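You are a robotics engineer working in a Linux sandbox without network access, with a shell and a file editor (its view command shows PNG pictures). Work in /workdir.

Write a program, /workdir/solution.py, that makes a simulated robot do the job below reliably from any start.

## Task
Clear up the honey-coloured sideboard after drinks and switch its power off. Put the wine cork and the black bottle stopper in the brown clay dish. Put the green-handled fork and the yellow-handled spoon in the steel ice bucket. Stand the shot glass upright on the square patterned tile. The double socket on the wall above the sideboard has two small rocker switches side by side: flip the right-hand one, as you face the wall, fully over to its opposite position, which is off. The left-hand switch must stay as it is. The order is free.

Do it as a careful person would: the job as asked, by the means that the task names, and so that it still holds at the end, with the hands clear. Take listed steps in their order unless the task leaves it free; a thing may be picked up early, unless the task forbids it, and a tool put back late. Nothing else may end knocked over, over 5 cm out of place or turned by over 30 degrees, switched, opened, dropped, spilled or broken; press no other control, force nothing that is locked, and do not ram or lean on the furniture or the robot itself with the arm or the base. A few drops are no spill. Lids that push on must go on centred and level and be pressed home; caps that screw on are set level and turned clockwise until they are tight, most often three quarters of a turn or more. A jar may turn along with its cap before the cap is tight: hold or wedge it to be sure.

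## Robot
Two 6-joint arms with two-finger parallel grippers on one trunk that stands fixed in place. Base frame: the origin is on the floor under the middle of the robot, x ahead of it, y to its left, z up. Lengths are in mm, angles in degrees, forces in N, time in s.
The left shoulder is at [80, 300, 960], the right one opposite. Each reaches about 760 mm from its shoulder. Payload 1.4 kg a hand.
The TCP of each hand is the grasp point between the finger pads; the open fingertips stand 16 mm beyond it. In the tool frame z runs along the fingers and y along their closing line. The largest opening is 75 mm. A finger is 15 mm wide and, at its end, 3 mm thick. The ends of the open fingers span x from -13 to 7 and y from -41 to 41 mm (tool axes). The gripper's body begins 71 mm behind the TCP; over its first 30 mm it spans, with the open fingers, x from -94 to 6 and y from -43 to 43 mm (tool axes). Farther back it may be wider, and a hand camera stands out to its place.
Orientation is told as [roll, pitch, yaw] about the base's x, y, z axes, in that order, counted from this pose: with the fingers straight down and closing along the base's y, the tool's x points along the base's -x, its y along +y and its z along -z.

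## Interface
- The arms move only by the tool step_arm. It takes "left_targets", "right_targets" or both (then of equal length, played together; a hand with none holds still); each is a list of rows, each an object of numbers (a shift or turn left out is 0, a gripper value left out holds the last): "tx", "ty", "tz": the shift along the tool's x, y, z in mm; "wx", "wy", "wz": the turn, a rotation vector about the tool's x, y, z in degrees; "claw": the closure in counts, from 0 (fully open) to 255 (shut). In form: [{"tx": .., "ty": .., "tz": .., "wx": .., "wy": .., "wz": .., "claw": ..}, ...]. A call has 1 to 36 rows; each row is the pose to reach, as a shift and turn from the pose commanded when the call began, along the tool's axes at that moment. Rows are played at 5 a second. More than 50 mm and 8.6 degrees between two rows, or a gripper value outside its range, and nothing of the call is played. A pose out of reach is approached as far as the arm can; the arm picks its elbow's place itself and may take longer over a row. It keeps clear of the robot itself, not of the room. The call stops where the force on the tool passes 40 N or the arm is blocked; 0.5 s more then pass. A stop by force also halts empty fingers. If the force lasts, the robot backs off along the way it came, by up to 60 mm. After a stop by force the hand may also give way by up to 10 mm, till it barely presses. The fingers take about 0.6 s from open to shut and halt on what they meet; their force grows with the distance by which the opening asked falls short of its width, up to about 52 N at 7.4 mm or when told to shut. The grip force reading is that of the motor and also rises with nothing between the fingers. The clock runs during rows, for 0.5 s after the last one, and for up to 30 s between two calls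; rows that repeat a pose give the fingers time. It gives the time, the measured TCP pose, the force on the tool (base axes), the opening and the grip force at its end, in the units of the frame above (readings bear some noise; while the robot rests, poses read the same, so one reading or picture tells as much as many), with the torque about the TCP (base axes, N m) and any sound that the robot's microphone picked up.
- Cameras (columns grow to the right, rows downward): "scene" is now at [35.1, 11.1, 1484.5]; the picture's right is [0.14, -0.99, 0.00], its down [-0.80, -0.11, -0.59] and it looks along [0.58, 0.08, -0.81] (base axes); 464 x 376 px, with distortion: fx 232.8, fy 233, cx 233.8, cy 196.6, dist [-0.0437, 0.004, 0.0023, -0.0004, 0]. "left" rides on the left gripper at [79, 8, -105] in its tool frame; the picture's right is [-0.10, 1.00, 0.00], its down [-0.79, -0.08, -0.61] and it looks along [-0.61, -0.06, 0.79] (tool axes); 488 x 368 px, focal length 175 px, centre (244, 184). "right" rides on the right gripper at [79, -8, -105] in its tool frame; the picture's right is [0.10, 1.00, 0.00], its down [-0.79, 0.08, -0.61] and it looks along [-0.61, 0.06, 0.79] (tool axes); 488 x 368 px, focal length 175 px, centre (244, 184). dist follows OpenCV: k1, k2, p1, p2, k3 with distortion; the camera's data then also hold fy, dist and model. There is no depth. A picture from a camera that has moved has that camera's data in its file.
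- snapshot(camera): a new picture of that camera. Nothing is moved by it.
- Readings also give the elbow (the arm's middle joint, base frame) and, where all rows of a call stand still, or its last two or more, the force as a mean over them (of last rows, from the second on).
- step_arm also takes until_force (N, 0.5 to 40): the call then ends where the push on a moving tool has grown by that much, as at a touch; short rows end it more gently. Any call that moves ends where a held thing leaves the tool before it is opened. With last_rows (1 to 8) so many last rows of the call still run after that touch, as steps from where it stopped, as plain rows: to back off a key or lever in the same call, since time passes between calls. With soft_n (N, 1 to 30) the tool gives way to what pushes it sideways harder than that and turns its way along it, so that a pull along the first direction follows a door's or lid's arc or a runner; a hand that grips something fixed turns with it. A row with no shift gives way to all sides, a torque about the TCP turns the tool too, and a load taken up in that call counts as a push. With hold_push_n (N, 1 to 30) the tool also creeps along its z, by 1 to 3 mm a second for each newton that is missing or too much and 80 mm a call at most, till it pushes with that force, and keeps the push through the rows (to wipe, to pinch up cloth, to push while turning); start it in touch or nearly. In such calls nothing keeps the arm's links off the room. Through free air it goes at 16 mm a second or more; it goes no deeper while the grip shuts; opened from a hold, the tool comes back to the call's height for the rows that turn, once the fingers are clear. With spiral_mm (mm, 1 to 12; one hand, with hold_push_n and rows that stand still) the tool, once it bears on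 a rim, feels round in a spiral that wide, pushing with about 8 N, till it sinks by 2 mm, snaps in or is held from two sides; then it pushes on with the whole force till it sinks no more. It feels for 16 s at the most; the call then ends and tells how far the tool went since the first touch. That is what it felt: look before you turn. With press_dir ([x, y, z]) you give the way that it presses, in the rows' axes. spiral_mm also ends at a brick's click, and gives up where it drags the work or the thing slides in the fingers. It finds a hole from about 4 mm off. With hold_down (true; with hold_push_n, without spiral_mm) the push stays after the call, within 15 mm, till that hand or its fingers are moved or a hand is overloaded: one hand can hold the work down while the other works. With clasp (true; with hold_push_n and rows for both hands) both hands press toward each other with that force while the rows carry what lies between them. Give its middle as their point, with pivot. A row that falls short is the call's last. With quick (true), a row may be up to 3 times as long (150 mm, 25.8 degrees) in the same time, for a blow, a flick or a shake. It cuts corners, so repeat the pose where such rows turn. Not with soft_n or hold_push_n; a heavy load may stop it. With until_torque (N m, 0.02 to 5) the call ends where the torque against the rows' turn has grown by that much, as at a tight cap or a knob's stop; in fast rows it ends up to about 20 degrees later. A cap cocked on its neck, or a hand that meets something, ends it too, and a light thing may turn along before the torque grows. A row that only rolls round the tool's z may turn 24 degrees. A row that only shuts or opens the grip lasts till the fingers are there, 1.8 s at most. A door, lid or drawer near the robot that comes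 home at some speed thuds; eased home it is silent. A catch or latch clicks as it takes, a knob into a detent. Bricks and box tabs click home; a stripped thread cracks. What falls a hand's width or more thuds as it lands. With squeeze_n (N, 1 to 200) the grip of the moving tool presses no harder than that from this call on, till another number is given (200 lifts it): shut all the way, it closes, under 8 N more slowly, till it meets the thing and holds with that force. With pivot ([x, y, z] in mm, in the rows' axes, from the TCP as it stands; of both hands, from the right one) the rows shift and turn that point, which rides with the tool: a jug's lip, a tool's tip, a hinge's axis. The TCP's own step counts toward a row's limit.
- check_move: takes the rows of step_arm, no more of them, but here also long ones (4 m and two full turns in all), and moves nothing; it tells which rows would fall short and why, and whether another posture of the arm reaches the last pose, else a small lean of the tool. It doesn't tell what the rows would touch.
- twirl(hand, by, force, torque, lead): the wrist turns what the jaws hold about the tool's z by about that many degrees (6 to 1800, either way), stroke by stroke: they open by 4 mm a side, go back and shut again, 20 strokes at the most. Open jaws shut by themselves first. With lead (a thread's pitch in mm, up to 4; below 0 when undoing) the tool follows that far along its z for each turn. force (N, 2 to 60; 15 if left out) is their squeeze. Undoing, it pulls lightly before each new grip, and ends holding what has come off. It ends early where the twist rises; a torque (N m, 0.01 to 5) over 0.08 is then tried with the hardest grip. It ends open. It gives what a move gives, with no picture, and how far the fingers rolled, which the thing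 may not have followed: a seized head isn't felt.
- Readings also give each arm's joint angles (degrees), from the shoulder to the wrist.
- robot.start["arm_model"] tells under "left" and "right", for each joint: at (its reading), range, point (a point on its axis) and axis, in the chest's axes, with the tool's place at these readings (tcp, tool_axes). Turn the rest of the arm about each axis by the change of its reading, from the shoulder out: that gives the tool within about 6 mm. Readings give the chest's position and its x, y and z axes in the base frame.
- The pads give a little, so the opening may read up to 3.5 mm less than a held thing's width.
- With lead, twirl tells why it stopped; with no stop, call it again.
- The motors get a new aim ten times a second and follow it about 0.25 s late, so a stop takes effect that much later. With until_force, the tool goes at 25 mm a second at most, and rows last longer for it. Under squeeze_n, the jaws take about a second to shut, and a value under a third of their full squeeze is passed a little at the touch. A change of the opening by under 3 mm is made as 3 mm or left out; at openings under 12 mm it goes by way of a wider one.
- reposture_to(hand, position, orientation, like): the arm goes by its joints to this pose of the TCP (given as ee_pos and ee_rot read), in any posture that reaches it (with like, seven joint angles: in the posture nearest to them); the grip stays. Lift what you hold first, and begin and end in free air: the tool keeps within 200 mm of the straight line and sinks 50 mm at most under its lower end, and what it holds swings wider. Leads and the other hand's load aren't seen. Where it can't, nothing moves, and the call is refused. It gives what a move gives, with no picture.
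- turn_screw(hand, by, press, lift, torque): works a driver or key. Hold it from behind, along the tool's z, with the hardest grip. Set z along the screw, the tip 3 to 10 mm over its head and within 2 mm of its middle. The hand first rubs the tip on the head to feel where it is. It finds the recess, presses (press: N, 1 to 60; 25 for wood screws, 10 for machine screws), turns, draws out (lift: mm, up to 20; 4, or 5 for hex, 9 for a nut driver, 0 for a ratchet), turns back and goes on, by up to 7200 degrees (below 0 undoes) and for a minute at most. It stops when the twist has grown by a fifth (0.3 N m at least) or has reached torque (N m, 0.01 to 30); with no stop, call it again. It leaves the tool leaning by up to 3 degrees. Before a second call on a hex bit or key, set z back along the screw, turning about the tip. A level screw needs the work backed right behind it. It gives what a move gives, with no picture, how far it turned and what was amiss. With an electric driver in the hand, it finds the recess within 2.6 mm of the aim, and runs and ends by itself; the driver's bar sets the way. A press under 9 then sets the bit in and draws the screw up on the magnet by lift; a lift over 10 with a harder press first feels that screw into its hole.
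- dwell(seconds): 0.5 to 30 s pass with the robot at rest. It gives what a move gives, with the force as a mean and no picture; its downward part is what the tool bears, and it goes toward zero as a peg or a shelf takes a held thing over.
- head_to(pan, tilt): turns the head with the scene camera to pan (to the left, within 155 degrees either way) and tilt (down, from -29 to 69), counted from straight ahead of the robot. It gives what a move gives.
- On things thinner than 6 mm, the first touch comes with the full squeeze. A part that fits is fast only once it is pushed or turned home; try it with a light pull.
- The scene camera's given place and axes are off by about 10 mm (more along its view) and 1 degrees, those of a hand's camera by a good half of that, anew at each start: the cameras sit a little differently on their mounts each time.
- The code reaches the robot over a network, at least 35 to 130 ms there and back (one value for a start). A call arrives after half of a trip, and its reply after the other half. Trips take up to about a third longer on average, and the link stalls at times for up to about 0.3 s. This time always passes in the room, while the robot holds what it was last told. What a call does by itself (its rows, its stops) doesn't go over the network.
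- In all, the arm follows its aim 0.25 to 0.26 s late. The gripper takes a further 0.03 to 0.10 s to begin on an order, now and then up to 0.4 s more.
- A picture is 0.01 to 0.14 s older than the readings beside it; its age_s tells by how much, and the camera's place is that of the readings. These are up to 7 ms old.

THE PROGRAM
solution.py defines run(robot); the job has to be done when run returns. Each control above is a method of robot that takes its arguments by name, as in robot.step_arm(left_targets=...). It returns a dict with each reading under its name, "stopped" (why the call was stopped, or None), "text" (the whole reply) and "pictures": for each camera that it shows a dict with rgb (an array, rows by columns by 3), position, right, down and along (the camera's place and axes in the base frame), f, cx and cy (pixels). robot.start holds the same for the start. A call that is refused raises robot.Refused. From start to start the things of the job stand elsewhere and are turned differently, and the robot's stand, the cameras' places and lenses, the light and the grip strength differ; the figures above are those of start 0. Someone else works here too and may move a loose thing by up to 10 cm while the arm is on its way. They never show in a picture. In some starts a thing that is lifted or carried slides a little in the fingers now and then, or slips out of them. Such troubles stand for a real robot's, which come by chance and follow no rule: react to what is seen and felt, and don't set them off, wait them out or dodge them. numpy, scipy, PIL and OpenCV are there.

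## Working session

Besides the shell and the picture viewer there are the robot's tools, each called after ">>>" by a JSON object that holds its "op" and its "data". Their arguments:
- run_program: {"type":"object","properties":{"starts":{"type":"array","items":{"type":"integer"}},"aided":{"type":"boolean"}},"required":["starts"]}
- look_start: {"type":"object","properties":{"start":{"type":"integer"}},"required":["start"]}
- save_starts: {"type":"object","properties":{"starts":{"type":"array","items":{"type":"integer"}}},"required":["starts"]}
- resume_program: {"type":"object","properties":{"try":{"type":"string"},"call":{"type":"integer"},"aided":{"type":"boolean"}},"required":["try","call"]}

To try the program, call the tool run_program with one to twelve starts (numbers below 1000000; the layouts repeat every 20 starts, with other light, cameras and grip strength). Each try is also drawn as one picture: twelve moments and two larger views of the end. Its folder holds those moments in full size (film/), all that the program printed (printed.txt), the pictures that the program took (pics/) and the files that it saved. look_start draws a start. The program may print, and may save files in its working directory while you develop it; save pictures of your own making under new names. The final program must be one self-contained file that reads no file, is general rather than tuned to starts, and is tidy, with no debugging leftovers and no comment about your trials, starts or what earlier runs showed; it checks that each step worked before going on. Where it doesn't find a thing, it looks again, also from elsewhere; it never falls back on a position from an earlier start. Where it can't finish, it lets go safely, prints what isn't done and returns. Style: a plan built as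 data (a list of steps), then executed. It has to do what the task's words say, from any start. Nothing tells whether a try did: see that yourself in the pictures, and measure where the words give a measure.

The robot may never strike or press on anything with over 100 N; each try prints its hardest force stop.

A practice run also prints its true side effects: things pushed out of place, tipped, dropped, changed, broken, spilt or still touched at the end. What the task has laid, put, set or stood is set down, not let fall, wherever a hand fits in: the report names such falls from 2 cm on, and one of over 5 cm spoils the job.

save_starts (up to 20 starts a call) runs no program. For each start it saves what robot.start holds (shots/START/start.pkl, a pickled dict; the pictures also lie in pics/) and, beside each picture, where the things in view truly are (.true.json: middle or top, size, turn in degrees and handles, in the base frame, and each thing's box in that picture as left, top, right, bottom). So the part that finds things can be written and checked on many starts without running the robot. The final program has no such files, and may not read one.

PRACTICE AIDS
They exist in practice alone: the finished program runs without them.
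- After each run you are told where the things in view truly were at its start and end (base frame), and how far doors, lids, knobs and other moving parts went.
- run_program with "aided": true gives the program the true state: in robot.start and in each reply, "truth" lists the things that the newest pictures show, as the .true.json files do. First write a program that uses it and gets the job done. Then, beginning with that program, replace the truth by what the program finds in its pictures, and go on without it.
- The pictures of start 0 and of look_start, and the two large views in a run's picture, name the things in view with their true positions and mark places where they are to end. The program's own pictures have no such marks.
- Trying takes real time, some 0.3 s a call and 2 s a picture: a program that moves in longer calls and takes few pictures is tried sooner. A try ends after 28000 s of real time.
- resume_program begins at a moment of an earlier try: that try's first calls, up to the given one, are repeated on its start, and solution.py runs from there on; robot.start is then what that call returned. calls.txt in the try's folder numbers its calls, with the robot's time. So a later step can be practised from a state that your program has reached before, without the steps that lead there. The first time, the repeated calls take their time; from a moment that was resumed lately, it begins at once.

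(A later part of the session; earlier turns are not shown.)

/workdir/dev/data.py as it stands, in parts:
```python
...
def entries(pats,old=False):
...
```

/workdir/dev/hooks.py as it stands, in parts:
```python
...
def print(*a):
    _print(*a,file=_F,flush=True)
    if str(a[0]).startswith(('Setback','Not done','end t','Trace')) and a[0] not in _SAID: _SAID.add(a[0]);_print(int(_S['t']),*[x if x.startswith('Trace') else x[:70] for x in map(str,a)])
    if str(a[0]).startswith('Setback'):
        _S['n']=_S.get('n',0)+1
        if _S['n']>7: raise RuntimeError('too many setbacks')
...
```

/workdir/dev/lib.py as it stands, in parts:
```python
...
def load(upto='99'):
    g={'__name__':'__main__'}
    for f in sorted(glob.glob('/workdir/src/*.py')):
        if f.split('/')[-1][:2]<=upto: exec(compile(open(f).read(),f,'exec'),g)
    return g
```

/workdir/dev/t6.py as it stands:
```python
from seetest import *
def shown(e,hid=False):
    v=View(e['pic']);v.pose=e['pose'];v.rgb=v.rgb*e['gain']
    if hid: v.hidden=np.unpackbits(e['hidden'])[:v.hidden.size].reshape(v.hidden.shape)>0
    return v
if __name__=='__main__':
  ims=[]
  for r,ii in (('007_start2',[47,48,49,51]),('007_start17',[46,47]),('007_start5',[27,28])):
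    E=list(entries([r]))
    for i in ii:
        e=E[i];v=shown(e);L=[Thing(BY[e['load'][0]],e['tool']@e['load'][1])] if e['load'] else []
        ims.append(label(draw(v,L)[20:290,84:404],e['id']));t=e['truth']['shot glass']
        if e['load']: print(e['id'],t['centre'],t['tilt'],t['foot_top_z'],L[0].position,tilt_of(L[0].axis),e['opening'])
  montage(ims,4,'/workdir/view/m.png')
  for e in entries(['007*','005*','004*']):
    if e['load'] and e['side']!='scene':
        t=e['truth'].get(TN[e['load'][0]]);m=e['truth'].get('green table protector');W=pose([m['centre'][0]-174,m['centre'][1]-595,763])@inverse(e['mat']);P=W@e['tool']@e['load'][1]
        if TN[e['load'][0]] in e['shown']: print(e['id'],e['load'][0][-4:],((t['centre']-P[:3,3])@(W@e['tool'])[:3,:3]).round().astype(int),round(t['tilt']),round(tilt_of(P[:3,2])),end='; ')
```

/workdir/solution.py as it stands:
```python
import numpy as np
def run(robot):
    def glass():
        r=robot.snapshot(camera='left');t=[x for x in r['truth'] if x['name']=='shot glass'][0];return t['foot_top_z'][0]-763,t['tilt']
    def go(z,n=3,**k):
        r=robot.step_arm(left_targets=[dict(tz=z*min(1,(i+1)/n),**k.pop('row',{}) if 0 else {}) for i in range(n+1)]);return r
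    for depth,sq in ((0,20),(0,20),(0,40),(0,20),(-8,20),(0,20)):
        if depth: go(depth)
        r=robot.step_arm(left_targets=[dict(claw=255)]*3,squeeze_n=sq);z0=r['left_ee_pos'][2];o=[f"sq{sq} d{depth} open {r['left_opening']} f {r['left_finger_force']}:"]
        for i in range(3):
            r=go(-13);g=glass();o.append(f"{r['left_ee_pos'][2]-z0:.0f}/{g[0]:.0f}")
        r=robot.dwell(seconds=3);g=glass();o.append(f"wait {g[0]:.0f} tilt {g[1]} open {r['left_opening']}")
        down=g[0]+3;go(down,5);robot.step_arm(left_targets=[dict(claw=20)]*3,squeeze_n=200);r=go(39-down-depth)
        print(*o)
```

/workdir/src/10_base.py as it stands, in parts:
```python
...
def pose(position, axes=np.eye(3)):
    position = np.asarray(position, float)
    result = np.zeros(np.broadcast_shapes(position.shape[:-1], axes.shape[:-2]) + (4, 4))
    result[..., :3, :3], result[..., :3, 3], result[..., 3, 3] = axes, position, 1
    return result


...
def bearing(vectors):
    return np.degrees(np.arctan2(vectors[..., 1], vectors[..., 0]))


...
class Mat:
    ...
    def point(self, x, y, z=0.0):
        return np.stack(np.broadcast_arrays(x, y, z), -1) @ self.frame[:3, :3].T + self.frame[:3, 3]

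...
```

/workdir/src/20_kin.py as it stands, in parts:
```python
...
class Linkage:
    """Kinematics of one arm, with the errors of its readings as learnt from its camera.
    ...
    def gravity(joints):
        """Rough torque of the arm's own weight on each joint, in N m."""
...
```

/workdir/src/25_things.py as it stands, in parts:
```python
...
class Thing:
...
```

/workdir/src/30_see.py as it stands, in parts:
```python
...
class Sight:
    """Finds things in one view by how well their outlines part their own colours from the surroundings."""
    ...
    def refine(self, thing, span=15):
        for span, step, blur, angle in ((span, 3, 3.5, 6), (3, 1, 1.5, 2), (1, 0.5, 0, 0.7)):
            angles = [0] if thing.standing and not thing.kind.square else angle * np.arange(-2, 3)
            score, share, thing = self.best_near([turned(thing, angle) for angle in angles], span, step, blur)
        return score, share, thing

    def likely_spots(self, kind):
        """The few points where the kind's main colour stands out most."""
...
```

```bash
cd /workdir
cd dev; cat > fr.py <<'E'
from seetest import *
R=[]
for f in sorted(glob.glob('../runs/00[457]*/moves.pkl')):
    M=pickle.load(open(f,'rb'))
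    for side in('left','right'):
        r=[]
        for m in M:
            if m['side']!=side or m['goal'] is None or not m['known'] or np.abs(m['aims'][-1]-m['aims'][-2]).max()>1e-9 or np.abs(m['force']).max()>14: continue
            A=np.r_[[m['aim0']],m['aims']];last=A[-1]-A[max(len(A)-5,0)];mv=m['j1']-m['j0']
            r.append((np.sign(last)*(np.abs(last)>.8)*(np.abs(mv)>.3),m['aims'][-1]-m['j1'],Linkage.gravity(m['j1']),np.abs(last),m['goal']-m['j1']))
        if len(r)<25: continue
        s,lag,g,sz,miss=map(np.array,zip(*r));o=[]
        for j in range(6):
            k=s[:,j]!=0;X=np.c_[s[k,j],np.ones(k.sum())];c=least_squares(lambda c:X@c-lag[k,j],[0,0],loss='soft_l1',f_scale=.1).x
            o.append(f'{c[0]:.2f}{c[1]:+.2f}~{np.median(np.abs(X@c-lag[k,j]))*1.5:.2f}');R+=[(j,a,b,cc,d) for a,b,cc,d in zip(s[k,j],lag[k,j]/c[0],g[k,j],sz[k,j])]
        print(f.split('/')[2][:3]+f.split('start')[1][:2],side[0],*o,'miss',(np.median(np.abs(miss),0)*1.5)[1:4])
R=np.array(R)
for j in range(1,4):
    r=R[R[:,0]==j];X=np.c_[r[:,1],r[:,1]*abs(r[:,3]),np.ones(len(r)),r[:,3],r[:,1]*np.log(r[:,4])];c=least_squares(lambda c:X@c-r[:,2],np.zeros(5),loss='soft_l1',f_scale=.2).x
    print(j,'s,s|g|,1,g,s*log(size)',c,'res',np.median(abs(X@c-r[:,2]))*1.5,'g',np.percentile(r[:,3],[10,90]))
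E
python3 fr.py | tail -12; cat > t7.py <<'E'
from t6 import *
for e in list(entries(['007_start7']))[3:22:9]:
    v=shown(e);mat=Mat(e['mat'][:2,3],bearing(e['mat'][:3,0]));S=Sight(v,mat);tr=Thing(BUCKET,pose(mat.point(268,298)));sc,sh,t=S.refine(tr)
    print(sc,t.position-tr.position,[np.linalg.norm((sp-t.position)[:2]).round() for sp in S.likely_spots(BUCKET)])
E
python3 t7.py
```

```text
0058/ l 0.24+0.05~0.20 0.75-0.03~0.38 0.31-0.11~0.41 0.28+0.02~0.34 0.38-0.17~0.18 0.25+0.04~0.14 miss [0.24 0.44 0.52]
0058/ r 0.33-0.06~0.19 0.86-0.02~0.18 0.32-0.11~0.26 0.31-0.09~0.19 0.32-0.02~0.16 0.30-0.04~0.10 miss [0.26 0.42 0.28]
00717 l 0.39+0.03~0.22 0.68+0.00~0.27 0.41-0.14~0.32 0.34-0.07~0.24 0.47-0.07~0.28 0.24-0.01~0.13 miss [0.64 0.56 0.75]
00717 r 0.41+0.04~0.14 0.65-0.07~0.18 0.29-0.05~0.35 0.24+0.04~0.33 0.33-0.04~0.14 0.31-0.08~0.14 miss [0.36 0.37 0.46]
0072/ l 0.26+0.17~0.18 0.76-0.06~0.30 0.34-0.02~0.39 0.28-0.02~0.29 0.25-0.04~0.18 0.33-0.01~0.17 miss [0.44 0.58 0.5 ]
0072/ r 0.37-0.05~0.15 0.64-0.04~0.33 0.30-0.02~0.39 0.36+0.01~0.27 0.30-0.03~0.14 0.28-0.05~0.15 miss [0.4  0.49 0.37]
0075/ l 0.21-0.02~0.17 0.70-0.09~0.50 0.43-0.02~0.53 0.41-0.07~0.50 0.22-0.13~0.12 0.26-0.10~0.25 miss [0.38 0.62 0.55]
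0075/ r 0.39-0.03~0.14 0.85-0.00~0.31 0.41-0.08~0.36 0.41-0.10~0.38 0.30+0.02~0.19 0.33+0.04~0.22 miss [0.28 0.45 0.45]
0077/ l 0.22-0.06~0.29 0.73+0.16~0.41 0.46-0.32~0.58 0.33+0.09~0.39 0.28+0.01~0.15 0.30-0.01~0.18 miss [0.57 0.84 0.46]
1 s,s|g|,1,g,s*log(size) [ 0.29  0.08  0.05 -0.01 -0.03] res 0.42539680912998257 g [ 2.08 13.1 ]
2 s,s|g|,1,g,s*log(size) [-0.39  0.26 -0.3  -0.02  0.05] res 1.0818731236570729 g [4.51 6.02]
3 s,s|g|,1,g,s*log(size) [ 0.69  0.33  0.07 -0.03  0.13] res 1.0736131020166777 g [-0.03  1.08]
0.21849673221675592 [  3. -19.   0.] [np.float64(715.0), np.float64(911.0), np.float64(473.0), np.float64(43.0), np.float64(748.0), np.float64(192.0)]
0.21400345777313318 [  3.5 -19.    0. ] [np.float64(715.0), np.float64(911.0), np.float64(473.0), np.float64(43.0), np.float64(192.0), np.float64(748.0)]
0.21370808655999812 [  3. -19.   0.] [np.float64(712.0), np.float64(911.0), np.float64(473.0), np.float64(43.0), np.float64(748.0), np.float64(192.0)]
```

```bash
cd /workdir && ls -la . src dev && cat build.sh && wc -l src/*.py
```

```text
.:
total 56
drwxr-xr-x 10 agent agent 4096 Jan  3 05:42 .
drwxr-xr-x 22 root  root  4096 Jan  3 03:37 ..
drwxr-xr-x  2 agent agent 4096 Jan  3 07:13 __pycache__
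-rwxr-xr-x  1 agent agent  322 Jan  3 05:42 build.sh
drwxr-xr-x  2 agent agent 4096 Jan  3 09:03 dev
drwxr-xr-x  2 agent agent 4096 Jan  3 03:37 pics
drwxr-xr-x 19 agent agent 4096 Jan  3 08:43 runs
drwxr-xr-x 42 agent agent 4096 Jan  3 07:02 shots
-rw-r--r--  1 agent agent  953 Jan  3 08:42 solution.py
drwxr-xr-x  2 agent agent 4096 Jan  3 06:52 src
drwxr-xr-x  3 agent agent 4096 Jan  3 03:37 start0
drwxr-xr-x  2 agent agent 4096 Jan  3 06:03 view

dev:
total 120168
drwxr-xr-x  2 agent agent      4096 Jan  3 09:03 .
drwxr-xr-x 10 agent agent      4096 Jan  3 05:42 ..
-rw-r--r--  1 agent agent       873 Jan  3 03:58 an1.py
-rw-r--r--  1 agent agent      1958 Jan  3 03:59 an2.py
-rw-r--r--  1 agent agent      2325 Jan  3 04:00 an3.py
-rw-r--r--  1 agent agent      3706 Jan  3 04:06 an4.py
-rw-r--r--  1 agent agent      1000 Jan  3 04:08 an5.py
-rw-r--r--  1 agent agent      1574 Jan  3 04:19 an6.py
-rw-r--r--  1 agent agent      2607 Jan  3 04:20 an7.py
-rw-r--r--  1 agent agent       833 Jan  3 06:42 bk.py
-rw-r--r--  1 agent agent      1072 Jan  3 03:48 boxpose.py
-rw-r--r--  1 agent agent    129334 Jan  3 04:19 cal.pkl
-rw-r--r--  1 agent agent      1991 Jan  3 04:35 colours.py
-rw-r--r--  1 agent agent       836 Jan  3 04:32 crops.py
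-rw-r--r--  1 agent agent      1805 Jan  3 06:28 data.py
-rw-r--r--  1 agent agent      2975 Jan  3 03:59 edges.py
-rw-r--r--  1 agent agent      2721 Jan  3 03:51 exp1.py
-rw-r--r--  1 agent agent      1425 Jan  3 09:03 fr.py
-rw-r--r--  1 agent agent      4282 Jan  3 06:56 headtest.py
-rw-r--r--  1 agent agent       459 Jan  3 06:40 headviews.py
-rw-r--r--  1 agent agent      5516 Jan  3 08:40 hooks.py
-rw-r--r--  1 agent agent      1915 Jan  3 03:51 kin.py
-rw-r--r--  1 agent agent       977 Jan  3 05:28 layouts.py
-rw-r--r--  1 agent agent       293 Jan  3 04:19 lib.py
-rw-r--r--  1 agent agent      1732 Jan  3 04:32 mkviews.py
-rw-r--r--  1 agent agent       741 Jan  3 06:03 mont.py
-rw-r--r--  1 agent agent      2206 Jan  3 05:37 plantest.py
-rw-r--r--  1 agent agent      2975 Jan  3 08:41 seetest.py
-rw-r--r--  1 agent agent      1889 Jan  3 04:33 shapes.py
-rw-r--r--  1 agent agent      1734 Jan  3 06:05 stub_see.py
-rw-r--r--  1 agent agent       633 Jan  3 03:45 summ.py
-rw-r--r--  1 agent agent       973 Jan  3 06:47 t1.py
-rw-r--r--  1 agent agent      1099 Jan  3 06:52 t2.py
-rw-r--r--  1 agent agent       568 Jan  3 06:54 t3.py
-rw-r--r--  1 agent agent      1167 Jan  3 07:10 t4.py
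-rw-r--r--  1 agent agent       617 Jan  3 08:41 t5.py
-rw-r--r--  1 agent agent      1181 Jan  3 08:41 t6.py
-rw-r--r--  1 agent agent       322 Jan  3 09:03 t7.py
-rw-r--r--  1 agent agent  10537537 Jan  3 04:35 views0.pkl
-rw-r--r--  1 agent agent 112219189 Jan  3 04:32 views1.pkl

src:
total 104
drwxr-xr-x  2 agent agent  4096 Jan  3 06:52 .
drwxr-xr-x 10 agent agent  4096 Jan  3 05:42 ..
-rw-r--r--  1 agent agent 14335 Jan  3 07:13 10_base.py
-rw-r--r--  1 agent agent  7006 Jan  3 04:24 20_kin.py
-rw-r--r--  1 agent agent  5621 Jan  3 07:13 25_things.py
-rw-r--r--  1 agent agent 15446 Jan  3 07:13 30_see.py
-rw-r--r--  1 agent agent  2858 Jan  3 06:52 35_socket.py
-rw-r--r--  1 agent agent  6270 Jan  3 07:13 40_arm.py
-rw-r--r--  1 agent agent 11900 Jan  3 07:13 50_plan.py
-rw-r--r--  1 agent agent 13874 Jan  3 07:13 60_job.py
-rw-r--r--  1 agent agent  6172 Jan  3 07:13 70_steps.py
#!/bin/bash
# build.sh final | dev | stub
cd /workdir
case $1 in
 final) cat src/*.py > solution.py;;
 dev) cat src/*.py dev/hooks.py > solution.py;;
 stub) cat src/10* src/20* src/25* src/40* src/50* src/60* dev/stub_see.py src/70* dev/hooks.py > solution.py;;
esac
python3 -m py_compile solution.py && wc -l solution.py
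  329 src/10_base.py
  131 src/20_kin.py
  116 src/25_things.py
  287 src/30_see.py
   51 src/35_socket.py
  122 src/40_arm.py
  247 src/50_plan.py
  294 src/60_job.py
  171 src/70_steps.py
 1748 total
```

```bash
cd /workdir && cat src/10_base.py src/20_kin.py src/25_things.py
```

```text
"""Clear the sideboard and switch off the right-hand socket switch.

The green mat is the reference for everything: the head camera and both arms are calibrated on its edges.
Things are found with the head camera, measured again with a hand camera just before they are touched, and
each step is checked by sight and by the grip. Lengths are in mm, angles in degrees.
"""
import copy
from dataclasses import dataclass, replace

import cv2
import numpy as np
from scipy import ndimage
from scipy.optimize import least_squares
from scipy.spatial import cKDTree
from scipy.spatial.transform import Rotation

TOP = 763.0                              # height of the mat's surface
MAT_DEPTH, MAT_LENGTH = 348.0, 1190.0
UP = np.array([0.0, 0.0, 1.0])
FINGERS_DOWN = np.diag([-1.0, 1.0, -1.0])
FULL_OPEN = 75.0
MAT_COLOUR = np.array([168.0, 176.0, 155.0])   # every picture is balanced so that the mat has this colour


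class Setback(Exception):
    """A step did not work out; it may be tried again after a fresh look."""


# ---------------------------------------------------------------- geometry

def turn(vector):
    return Rotation.from_rotvec(vector, degrees=True).as_matrix()


def turn_vector(matrix):
    return Rotation.from_matrix(matrix).as_rotvec(degrees=True)


def about(axis, angles):
    """Rotation matrices about the x, y or z axis (0, 1, 2)."""
    angles = np.radians(angles)
    i, j = (axis + 1) % 3, (axis + 2) % 3
    matrix = np.zeros(np.shape(angles) + (3, 3))
    matrix[..., axis, axis] = 1
    matrix[..., i, i] = matrix[..., j, j] = np.cos(angles)
    matrix[..., j, i] = np.sin(angles)
    matrix[..., i, j] = -np.sin(angles)
    return matrix


def pose(position, axes=np.eye(3)):
    position = np.asarray(position, float)
    result = np.zeros(np.broadcast_shapes(position.shape[:-1], axes.shape[:-2]) + (4, 4))
    result[..., :3, :3], result[..., :3, 3], result[..., 3, 3] = axes, position, 1
    return result


def inverse(poses):
    axes = np.swapaxes(poses[..., :3, :3], -1, -2)
    return pose(-(axes @ poses[..., :3, 3:])[..., 0], axes)


def carry(poses, points):
    """The points (n by 3) as seen from outside each of the poses."""
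    return np.asarray(points, float) @ np.swapaxes(poses[..., :3, :3], -1, -2) + poses[..., None, :3, 3]


def shifted(poses, shift):
    return pose(poses[..., :3, 3] + shift, poses[..., :3, :3])


def unit(vectors):
    return vectors / np.maximum(np.linalg.norm(vectors, axis=-1, keepdims=True), 1e-9)


def heading(angles):
    angles = np.radians(angles)
    return np.stack([np.cos(angles), np.sin(angles), np.zeros_like(angles)], -1)


def bearing(vectors):
    return np.degrees(np.arctan2(vectors[..., 1], vectors[..., 0]))


def wrap(angles):
    return (angles + 180) % 360 - 180


def combinations(*values):
    """Every combination of the values, as one flat array for each of them."""
    return [grid.ravel().astype(float) for grid in np.meshgrid(*values, indexing='ij')]


def box(xs, ys, zs):
    return np.column_stack(combinations(xs, ys, zs))


def squared_up(axes):
    left, _, right = np.linalg.svd(axes)
    return left @ right


def sample(image, pixels):
    """The image's values at the pixels (..., 2), interpolated."""
    if image.ndim == 3:
        return np.stack([sample(image[..., c], pixels) for c in range(image.shape[2])], -1)
    return ndimage.map_coordinates(image, [pixels[..., 1], pixels[..., 0]], order=1, mode='nearest')


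# ---------------------------------------------------------------- cameras

class View:
    """One picture, with the pose of its camera as stated and as corrected."""

    def __init__(self, picture):
        self.rgb = picture['rgb'].astype(np.float32)
        axes = np.column_stack([picture['right'], picture['down'], picture['along']])
        self.stated = self.pose = pose(picture['position'], squared_up(axes))
        self.focal = np.array([picture['f'], picture.get('fy', picture['f'])], float)
        self.centre = np.array([picture['cx'], picture['cy']], float) - 0.5
        self.distortion = np.array(picture.get('dist', np.zeros(5)), float)
        self.hidden = np.zeros(self.rgb.shape[:2], bool)

    @property
    def eye(self):
        return self.pose[:3, 3]

    def project(self, points):
        local = (np.asarray(points, float) - self.eye) @ self.pose[:3, :3]
        depth = np.maximum(local[..., 2], 1.0)
        x, y = local[..., 0] / depth, local[..., 1] / depth
        if self.distortion.any():
            k1, k2, p1, p2, k3 = self.distortion
            r = np.minimum(x * x + y * y, 3.0)
            gain = 1 + r * (k1 + r * (k2 + r * k3))
            x, y = (x * gain + 2 * p1 * x * y + p2 * (r + 2 * x * x),
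                    y * gain + 2 * p2 * x * y + p1 * (r + 2 * y * y))
        return np.stack([x, y], -1) * self.focal + self.centre

    def rays(self, pixels):
        """Unit rays through the pixels, in the camera's own axes."""
        flat = (np.asarray(pixels, float).reshape(-1, 1, 2) - self.centre) / self.focal
        flat = cv2.undistortPoints(flat, np.eye(3), self.distortion)[:, 0]
        return unit(np.column_stack([flat, np.ones(len(flat))]))

    def on_plane(self, pixels, point, normal=UP):
        rays = self.rays(pixels) @ self.pose[:3, :3].T
        return self.eye + rays * ((point - self.eye) @ normal / (rays @ normal))[:, None]

    def shows(self, pixels):
        """Which of the pixels lie in the picture and are not covered by the robot."""
        height, width = self.hidden.shape
        u, v = np.moveaxis(np.rint(np.clip(pixels, -1, 2000)).astype(int), -1, 0)
        inside = (u >= 1) & (v >= 1) & (u < width - 1) & (v < height - 1)
        return inside & ~self.hidden[np.clip(v, 0, height - 1), np.clip(u, 0, width - 1)]


class Mat:
    """The mat. Its frame lies at its front right corner, x toward the wall and y along it."""

    def __init__(self, corner, yaw):
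        self.frame = pose([corner[0], corner[1], TOP], about(2, yaw))
        self.inward, self.along = self.frame[:3, 0], self.frame[:3, 1]
        self.edge_points = carry(self.frame, [[0, 0, 0], [MAT_DEPTH, 0, 0], [0, 0, 0]])
        self.edge_ways = np.array([self.along, self.along, self.inward])
        self.edge_outsides = np.array([-self.inward, self.inward, -self.along])

    def point(self, x, y, z=0.0):
        return np.stack(np.broadcast_arrays(x, y, z), -1) @ self.frame[:3, :3].T + self.frame[:3, 3]

    def local(self, points):
        return (np.asarray(points, float) - self.frame[:3, 3]) @ self.frame[:3, :3]

    def border_distance(self, points):
        """How far inside the mat's outline the points lie."""
        x, y, _ = np.moveaxis(self.local(points), -1, 0)
        return np.minimum(np.minimum(x, MAT_DEPTH - x), np.minimum(y, MAT_LENGTH - y))

    def edge_planes(self, edges, cameras):
        """Normals of the planes through each camera and edge, in the camera's axes."""
        normals = unit(np.cross(self.edge_points[edges] - cameras[..., :3, 3], self.edge_ways[edges]))
        return (normals[..., None, :] @ cameras[..., :3, :3])[..., 0, :]

    def sight_edges(self, view, tolerance):
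        """Finds the mat's edges near where they are expected; gives (edge, ray) twice for each one seen."""
        pixels, outward = border_pixels(view)
        if len(pixels) < 20:
            return []
        rays = view.rays(pixels)
        across = unit(np.cross(rays, view.rays(pixels + outward[:, ::-1] * [-1, 1])))
        across *= np.sign(np.sum(across * view.rays(pixels + outward), 1))[:, None]
        chance, sightings = np.random.default_rng(0), []
        for edge in range(3):
            plane = self.edge_planes(edge, view.pose)
            plane *= np.sign(plane @ (self.edge_outsides[edge] @ view.pose[:3, :3]))
            near = rays[(np.abs(rays @ plane) < np.radians(tolerance)) & (across @ plane > 0.93)]
            if len(near) < 25:
                continue
            trials = np.cross(*near[chance.integers(len(near), size=(2, 300))])
            trials = unit(trials[np.linalg.norm(trials, axis=1) > 0.05])
            trials = trials[np.abs(trials @ plane) > np.cos(np.radians(tolerance + 1))]
            if not len(trials):
                continue
            fitting = np.abs(trials @ near.T) < 0.004
            line = near[fitting[fitting.sum(1).argmax()]]
            if len(line) >= 25:
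                middle = line.mean(0)
                _, spread, ways = np.linalg.svd(line - middle, full_matrices=False)
                half = ways[0] * spread[0] / np.sqrt(len(line))
                sightings += [(edge, middle + half), (edge, middle - half)]
        return sightings


def tints(rgb):
    """Brightness, red over green and green over blue, as logarithms that are zero for the mat."""
    red, green, blue = np.moveaxis(np.log((np.maximum(rgb, 0) + 4) / (MAT_COLOUR + 4)), -1, 0)
    return np.stack([(red + green + blue) / 3, red - green, green - blue], -1)


def looks_like_mat(rgb):
    return (np.abs(tints(rgb)) < [0.7, 0.075, 0.14]).all(-1)


class ColourBalance:
    """Gives the mat the same colour in all pictures of one camera, whose cast stays while its exposure varies."""

    def __init__(self):
        self.history = []

    def apply(self, view, points):
        """The mat is the least red wide area among the points."""
        pixels = view.project(points)
        colours = sample(cv2.GaussianBlur(view.rgb, (0, 0), 1.5), pixels[view.shows(pixels)])
        colours = colours[(colours.min(1) > 60) & (colours.max(1) < 250)]
        if len(colours) >= 60:
            hues = tints(colours)[:, 1:]
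            low, high = np.percentile(hues[:, 0], [8, 25])
            hue = np.median(hues[(hues[:, 0] >= low) & (hues[:, 0] <= high)], 0)
            alike = (np.abs(hues - hue) < [0.05, 0.09]).all(1)
            if alike.sum() >= 40:
                self.history.append(np.log(MAT_COLOUR / np.median(colours[alike], 0)))
        if self.history:
            usual = np.median(self.history, 0)
            view.rgb *= np.exp(self.history[-1] if np.ptp(self.history[-1] - usual) < 0.07 else usual)


def border_pixels(view):
    """Pixels where the mat's colour turns into that of wood, with the direction toward the wood."""
    smooth = cv2.GaussianBlur(view.rgb, (0, 0), 0.8)
    warmth = smooth[..., 0] - smooth[..., 1] / 2 - smooth[..., 2] / 2
    slope = np.dstack([cv2.Sobel(warmth, cv2.CV_32F, 1, 0), cv2.Sobel(warmth, cv2.CV_32F, 0, 1)]) / 8
    strength = np.linalg.norm(slope, axis=2)
    v, u = np.nonzero(strength > 5)
    pixels, outward = np.column_stack([u, v]).astype(float), unit(slope[v, u])
    before, here, after = sample(strength, pixels - outward), strength[v, u], sample(strength, pixels + outward)
    keep = ((here >= before) & (here > after) & (tints(sample(smooth, pixels + 2.5 * outward))[:, 1] > 0.17)
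            & looks_like_mat(sample(smooth, pixels - 3 * outward))
            & looks_like_mat(sample(smooth, pixels - 6 * outward)))
    peak = 0.5 * (before - after) / np.minimum(before - 2 * here + after, -1e-6)
    return (pixels + peak[:, None] * outward)[keep], outward[keep]


def find_fingertips(views, expected):
    """The pixels of both open fingertips: the ends of the dark shape that stays put in all the views."""
    zoom = 4
    steady = np.median([view.rgb.max(2) for view in views], axis=0).astype(np.float32)
    tips = []
    for u, v in np.rint(expected).astype(int):
        left, top = u - 35, v - 35
        patch = cv2.resize(steady[top:v + 45, left:u + 35], None, fx=zoom, fy=zoom, interpolation=cv2.INTER_CUBIC)
        level = (np.percentile(patch[50 * zoom:], 10) + np.median(patch[:45 * zoom])) / 2
        labels, _ = ndimage.label(patch < level)
        roots = labels[-1][labels[-1] > 0]
        if not len(roots):
            return None
        finger = labels == np.bincount(roots).argmax()
        row = np.nonzero(finger.any(1))[0][0]
        columns = np.nonzero(finger[min(row + 2 * zoom, len(finger) - 1)])[0]
        if row == 0 or len(columns) > 10 * zoom:
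            return None
        tips.append([left + (columns.mean() + 0.5) / zoom - 0.5, top + row / zoom - 0.5])
    return np.array(tips)


def densest(values, width):
    """How many of the values lie in the fullest stretch of this width, and the middle of that."""
    values = np.sort(np.r_[values, 0])
    counts = np.searchsorted(values, values + width) - np.arange(len(values))
    return counts.max(), values[counts.argmax()] + width / 2


def find_mat(view):
    """The mat as the head camera sees it, or None: two long edges at the right distance, and its right end."""
    pixels, outward = border_pixels(view)
    if len(pixels) < 100:
        return None
    points = view.on_plane(pixels, TOP * UP)
    ways = view.on_plane(pixels + outward, TOP * UP) - points
    fits = []
    for yaw in np.arange(-30, 30.1, 0.5):
        (x, y, _), (backward, leftward, _) = (points @ about(2, yaw)).T, (ways @ about(2, yaw)).T
        count, front = densest(x - MAT_DEPTH * (backward > 0), 12)
        end = densest(y[(leftward < 0) & (x > front + 20) & (x < front + MAT_DEPTH - 20)], 12)[1]
        fits.append((count, *about(2, yaw)[:2, :2] @ [front, end], yaw))
    guess = np.array(max(fits)[1:])
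    for tolerance in (4, 2):
        sightings = Mat(guess[:2], guess[2]).sight_edges(view, tolerance)
        if len(sightings) < 6:
            return None
        edges, rays = (np.array(column) for column in zip(*sightings))
        guess = least_squares(lambda g: np.sum(Mat(g[:2], g[2]).edge_planes(edges, view.pose) * rays, 1) * 500, guess).x
    return Mat(guess[:2], guess[2])


def head_correction(views, mat):
    """How the head camera truly sits on its mount, from the mat's edges in the views."""
    spread = np.array([10, 10, 14, 1, 1, 1])
    sightings = [(view.stated, edge, ray) for view in views for edge, ray in mat.sight_edges(view, 3)]
    if not sightings:
        return np.eye(4)
    stated, edges, rays = (np.array(column) for column in zip(*sightings))

    def correction(scaled):
        return pose((scaled * spread)[:3], turn((scaled * spread)[3:]))

    def misfit(scaled):
        return np.r_[np.sum(mat.edge_planes(edges, stated @ correction(scaled)) * rays, 1) / 0.0007, scaled]

    return correction(least_squares(misfit, np.zeros(6), loss='soft_l1', f_scale=2).x)


# ---------------------------------------------------------------- the arm's model

class Linkage:
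    """Kinematics of one arm, with the errors of its readings as learnt from its camera.

    Joint values are, in this order: swing, shoulder, elbow, wrist pitch, wrist yaw and roll.
    """

    JOINTS = [0, 1, 3, 4, 5, 6]
    SIGHTED_TIPS = np.array([[6.0, -39.3, 15.5], [6.0, 39.3, 15.5]])
    FLEX = np.array([0, 0.06, 0.04, 0.29, 0.1, 0])        # degrees per N m
    BASE_SAG = np.array([0, -0.76, 0])
    # Expected sizes of the errors: joint zeros, base shift, base turn, camera shift, camera turn.
    SPREAD = np.array([0.3, 0.3, 0.3, 3, 2.5, 3.5, 20, 15, 3, 0.25, 0.25, 0.8, 4, 4, 10, 0.5, 0.5, 0.5])

    def __init__(self, start, side):
        model = start['arm_model'][side]
        chest = pose(start['chest position'], squared_up(np.array(start['chest axes']).T))
        points = carry(chest, model['point'])[self.JOINTS]
        axes = unit(np.array(model['axis'])[self.JOINTS] @ chest[:3, :3].T)
        tool = chest @ pose(model['tcp'], squared_up(np.array(model['tool_axes']).T))
        wrist = points[5] + axes[5] * ((points[4] - points[5]) @ axes[5])
        self.shoulder = np.array([points[0, 0], points[0, 1], points[1, 2]])
        self.offset = np.linalg.norm(points[1] - self.shoulder)
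        self.upper, self.fore, self.link = np.linalg.norm(np.diff([*points[1:4], wrist], axis=0), axis=1)
        self.wrist_in_tool = carry(inverse(tool), [wrist])[0]
        now = self.nominal_joints(tool)
        frames = about(2, now[0])
        signs = np.sign(np.sum(axes * [UP, *[frames[:, 1]] * 3, frames[:, 0], tool[:3, 2]], 1))
        ends = now[:, None] + signs[:, None] * (np.array(model['range']) - np.c_[model['at']])[self.JOINTS]
        self.low, self.high = ends.min(1), ends.max(1)
        self.stated_mount = inverse(tool) @ View(start['pictures'][side]).stated
        self.errors = np.zeros(len(self.SPREAD))
        self.sightings, self.tips = [], None

    def nominal_joints(self, tools):
        """Joint values for tool poses by the maker's model; NaN where the arm is too short."""
        wrist = tools[..., :3, 3] + tools[..., :3, :3] @ self.wrist_in_tool - self.shoulder
        swing = bearing(wrist)
        axes = about(2, -swing) @ tools[..., :3, :3]
        lean = np.arctan2(axes[..., 0, 2], -axes[..., 2, 2])
        yaw = np.degrees(np.arcsin(np.clip(axes[..., 1, 2], -1, 1)))
        out = np.hypot(wrist[..., 0], wrist[..., 1]) - self.offset - self.link * np.sin(lean)
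        rise = wrist[..., 2] + self.link * np.cos(lean)
        cosine = (out ** 2 + rise ** 2 - self.upper ** 2 - self.fore ** 2) / (2 * self.upper * self.fore)
        elbow = np.arccos(np.where(np.abs(cosine) <= 1, cosine, np.nan))
        shoulder = np.arctan2(out, rise) - np.arctan2(self.fore * np.sin(elbow), self.upper + self.fore * cosine)
        rest = FINGERS_DOWN @ about(0, -yaw) @ about(1, np.degrees(lean)) @ axes
        pitches = np.degrees([shoulder, elbow, np.pi - lean - shoulder - elbow])
        return np.stack([swing, *pitches, yaw, bearing(rest[..., 0])], -1)

    def skeleton(self, joints):
        """Shoulder, elbow and wrist pitch joint (..., 3, 3), and the tool pose, by the maker's model."""
        swing = about(2, joints[..., 0])
        pitches = np.radians(np.cumsum(joints[..., 1:4], -1))
        links = np.stack([np.sin(pitches), 0 * pitches, np.cos(pitches)], -1)
        links = links * [[self.upper], [self.fore], [self.link]]
        flat = np.cumsum(np.concatenate([0 * links[..., :1, :] + [self.offset, 0, 0], links], -2), -2)
        points = flat @ np.swapaxes(swing, -1, -2) + self.shoulder
        axes = (swing @ about(1, np.degrees(pitches[..., 2]) - 180) @ about(0, joints[..., 4])
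                @ FINGERS_DOWN @ about(2, joints[..., 5]))
        return points[..., :3, :], pose(points[..., 3, :] - axes @ self.wrist_in_tool, axes)

    def nominal_tool(self, joints):
        return self.skeleton(joints)[1]

    @staticmethod
    def gravity(joints):
        """Rough torque of the arm's own weight on each joint, in N m."""
        upper, fore, hand = np.moveaxis(np.radians(np.cumsum(joints[..., 1:4], -1)), -1, 0)
        yaw = np.radians(joints[..., 4])
        wrist = (0.9 + 0.6 * np.cos(yaw)) * np.sin(hand) + 0.18 * np.cos(hand)
        elbow = wrist + 5.1 * np.sin(fore)
        side = 0.6 * np.sin(yaw) * np.cos(hand)
        return np.stack([0 * yaw, elbow + 8.2 * np.sin(upper), elbow, wrist, side, 0 * yaw], -1)

    def sag(self, joints):
        """How far the links hang beyond their motors."""
        return self.gravity(joints) * self.FLEX

    def base(self, errors):
        return pose(self.shoulder + errors[6:9], turn(errors[9:12] + self.BASE_SAG)) @ pose(-self.shoulder)

    def mount(self, errors=None):
        errors = self.errors if errors is None else errors
        return self.stated_mount @ pose(errors[12:15], turn(errors[15:18]))

    def tool(self, joints, errors=None):
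        """Where the tool truly is when the motors stand at these values."""
        errors = self.errors if errors is None else errors
        return self.base(errors) @ self.nominal_tool(joints + errors[:6] + self.sag(joints))

    def bones(self, joints):
        return carry(self.base(self.errors), self.skeleton(joints + self.errors[:6] + self.sag(joints))[0])

    def joints(self, tools):
        """Motor values that truly bring the tool to these poses; NaN where there are none."""
        wanted = self.nominal_joints(inverse(self.base(self.errors)) @ tools) - self.errors[:6]
        return wanted - self.sag(wanted)

    def slack(self, joints):
        """How many degrees the tightest joint is from its end; negative where out of reach."""
        return np.nan_to_num(np.minimum(joints - self.low, self.high - joints).min(-1), nan=-90.0)

    def place_view(self, view):
        view.pose = self.tool(view.joints) @ self.mount()

    def learn(self, mat):
        """Fits the errors to all sightings of the mat's edges and of the fingertips."""
        if not self.sightings:
            return
        joints, edges, rays = (np.array(column) for column in zip(*self.sightings))

        def misfit(scaled):
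            errors = scaled * self.SPREAD
            mount = self.mount(errors)
            parts = [np.sum(mat.edge_planes(edges, self.tool(joints, errors) @ mount) * rays, 1) / 0.002]
            if self.tips is not None:
                parts.append((unit(carry(inverse(mount), self.SIGHTED_TIPS)) - self.tips).ravel() / 0.001)
            return np.concatenate(parts)

        scaled = self.errors / self.SPREAD
        for softness in (30, 6, 1.5):
            for _ in range(3):
                weights = 1 / np.sqrt(1 + (misfit(scaled) / softness) ** 2)
                weights[len(edges):] = 1
                scaled = least_squares(lambda x: np.r_[misfit(x) * weights, x], scaled, max_nfev=3).x
        self.errors = scaled * self.SPREAD
        return np.abs(misfit(scaled))


# ---------------------------------------------------------------- the things

class Kind:
    """The shape of a thing, as rings along its own z axis: place, half width and, if flat, half thickness.

    tilts are the angles of that axis from the vertical at which the thing can rest, the usual one first.
    The fingers take it at grip_place along the axis, grip_depth beyond the tool's centre.
    """

    def __init__(self, name, rings, tilts=(0,), grip_place=0.0, grip_depth=0.0, square=False):
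        self.name, self.tilts, self.grip_place, self.grip_depth = name, tilts, grip_place, grip_depth
        self.square, self.flat = square, len(rings[0]) == 3
        self.places, self.half_widths, half_thicknesses = np.array([(r[0], r[1], r[-1]) for r in rings], float).T
        outline = heading(np.arange(0, 360, 3.75))
        if square:
            outline /= np.abs(outline).max(1, keepdims=True)
        self.rings = outline * np.c_[half_thicknesses, self.half_widths, self.places][:, None]
        self.rings[..., 2] = self.places[:, None]
        skin = np.concatenate([np.linspace(a, b, int(np.abs(b - a).max() / 3) + 2).reshape(-1, 3)
                               for a, b in zip(self.rings, self.rings[1:])])
        self.surface = skin[np.unique(np.rint(skin / 3), axis=0, return_index=True)[1]]
        self.corners = self.rings[:, ::8].reshape(-1, 3)
        self.grip_width = 2 * np.interp(grip_place, self.places, self.half_widths)

    def resting(self, spots, axes):
        """Poses with these axes in which the thing stands on the spots."""
        lowest = (axes[..., 2, :] @ self.corners.T).min(-1)
        return pose(spots - lowest[..., None] * UP, axes)


CORK = Kind('wine cork', [(-22, 0), (-22, 6), (-10, 11), (10, 11), (22, 6), (22, 0)], (90, 0), 0, 7)
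STOPPER = Kind('bottle stopper', [(-20, 0), (-20, 14), (-16, 17), (-10, 17), (-6, 10), (20, 8), (20, 0)], (0, 106), 7, 7)
FORK = Kind('fork', [(-70, 5, 3), (-66, 7, 4.5), (14, 6.5, 4.5), (15, 3, 1.5), (34, 3, 1.5), (44, 11, 2), (70, 11, 2)],
            (90,), -54, 11)
SPOON = Kind('spoon', [(-65, 5, 3), (-61, 7, 4.5), (13, 6.5, 4.5), (14, 3, 1.5), (29, 3, 1.5), (38, 12, 4),
                       (48, 14, 4.5), (58, 11, 4), (65, 3, 1.5)], (90,), -50, 11)
GLASS = Kind('shot glass', [(-27.5, 0), (-27.5, 17), (27.5, 22)], (0, 85, 180), 5, 2)
DISH = Kind('clay dish', [(0, 58), (31, 70), (33, 67), (5, 52)])
BUCKET = Kind('ice bucket', [(0, 40), (88, 52), (96, 76), (104, 54), (117, 56)])
TILE = Kind('tile', [(0, 45), (8, 45), (8, 0)], square=True)
KINDS = [DISH, BUCKET, TILE, STOPPER, FORK, SPOON, CORK, GLASS]
FLOORS = {DISH: 6.0, BUCKET: 3.0, TILE: 8.0}       # height of the surface that takes other things


@dataclass(frozen=True)
class Thing:
    kind: Kind
    pose: np.ndarray

    @property
    def position(self):
        return self.pose[:3, 3]

    @property
    def axis(self):
        return self.pose[:3, 2]

    @property
    def standing(self):
        return abs(self.axis[2]) > 0.7

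    def distance(self, other):
        """How far the ends of its axis lie from those of the other."""
        ends = [[0, 0, self.kind.places.min()], [0, 0, self.kind.places.max()]]
        own, others = carry(self.pose, ends), carry(other.pose, ends)
        return min(np.linalg.norm(own - others[::way], axis=1).max() for way in (1, -1)[:1 + (self.kind is CORK)])


# ---------------------------------------------------------------- free space

FINGER = np.array([[16, -4, 3], [0, -15, 6], [-25, -42, 16], [-60, -85, 29], [-71, -94, 29]])   # z, back edge, thickness


def hand_balls(opening):
    """The hand as balls (x, y, z, radius) in the tool frame, with more margin the farther from the fingertips."""
    balls = []
    for z in (14.5, 10, 5, -1, -9, -20, -34, -52):
        back, thickness = (np.interp(-z, -FINGER[:, 0], column) for column in FINGER.T[1:])
        balls += [(x, side * (opening + thickness) / 2, z, thickness / 2 + (14.5 - z) / 15)
                  for x in np.linspace(back + thickness / 2, 6.5 - thickness / 2, 4) for side in (-1, 1)]
    balls += [(x, y, -86, 25) for x in (-79, -56, -32, -9) for y in (-28, 0, 28)]
    balls += [(-44, 0, -125, 45), (-44, 0, -166, 48), (79, 0, -105, 28), (50, 0, -122, 20), (20, 0, -138, 20)]
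    return np.array(balls)


def placed_balls(poses, balls):
    centres = carry(poses, balls[:, :3])
    return np.concatenate([centres, np.broadcast_to(balls[:, 3:], centres.shape[:-1] + (1,))], -1)


def thing_balls(kind):
    """A thing as balls in its own frame."""
    places = np.linspace(kind.places.min() + 4, kind.places.max() - 4, 16 if kind.flat else 5)
    radii = np.maximum(np.interp(places, kind.places, kind.half_widths) - 4, 0)
    ways = heading(np.arange(90, 450, 180 if kind.flat else 45))
    return np.array([(x * radius, y * radius, z, 4) for z, radius in zip(places, radii) for x, y, _ in ways])


class Space:
    """What the arm has to keep clear of: the things, other objects on the mat, the sideboard and the wall."""

    FAR = 60.0

    def __init__(self, mat, wall, things, clutter):
        self.mat, self.wall = mat, wall
        self.points = cKDTree(np.concatenate([np.zeros((0, 3)), *clutter, *[carry(t.pose, t.kind.surface) for t in things]]))

    def gap_to_things(self, balls):
        distances = self.points.query(balls[..., :3], distance_upper_bound=self.FAR + 40)[0]
        return np.minimum((distances - balls[..., 3]).min(-1), self.FAR)

    def gap_to_room(self, balls):
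        x, _, z = np.moveaxis(self.mat.local(balls[..., :3]), -1, 0)
        return (np.minimum(z, self.wall - x) - balls[..., 3]).min(-1)
```

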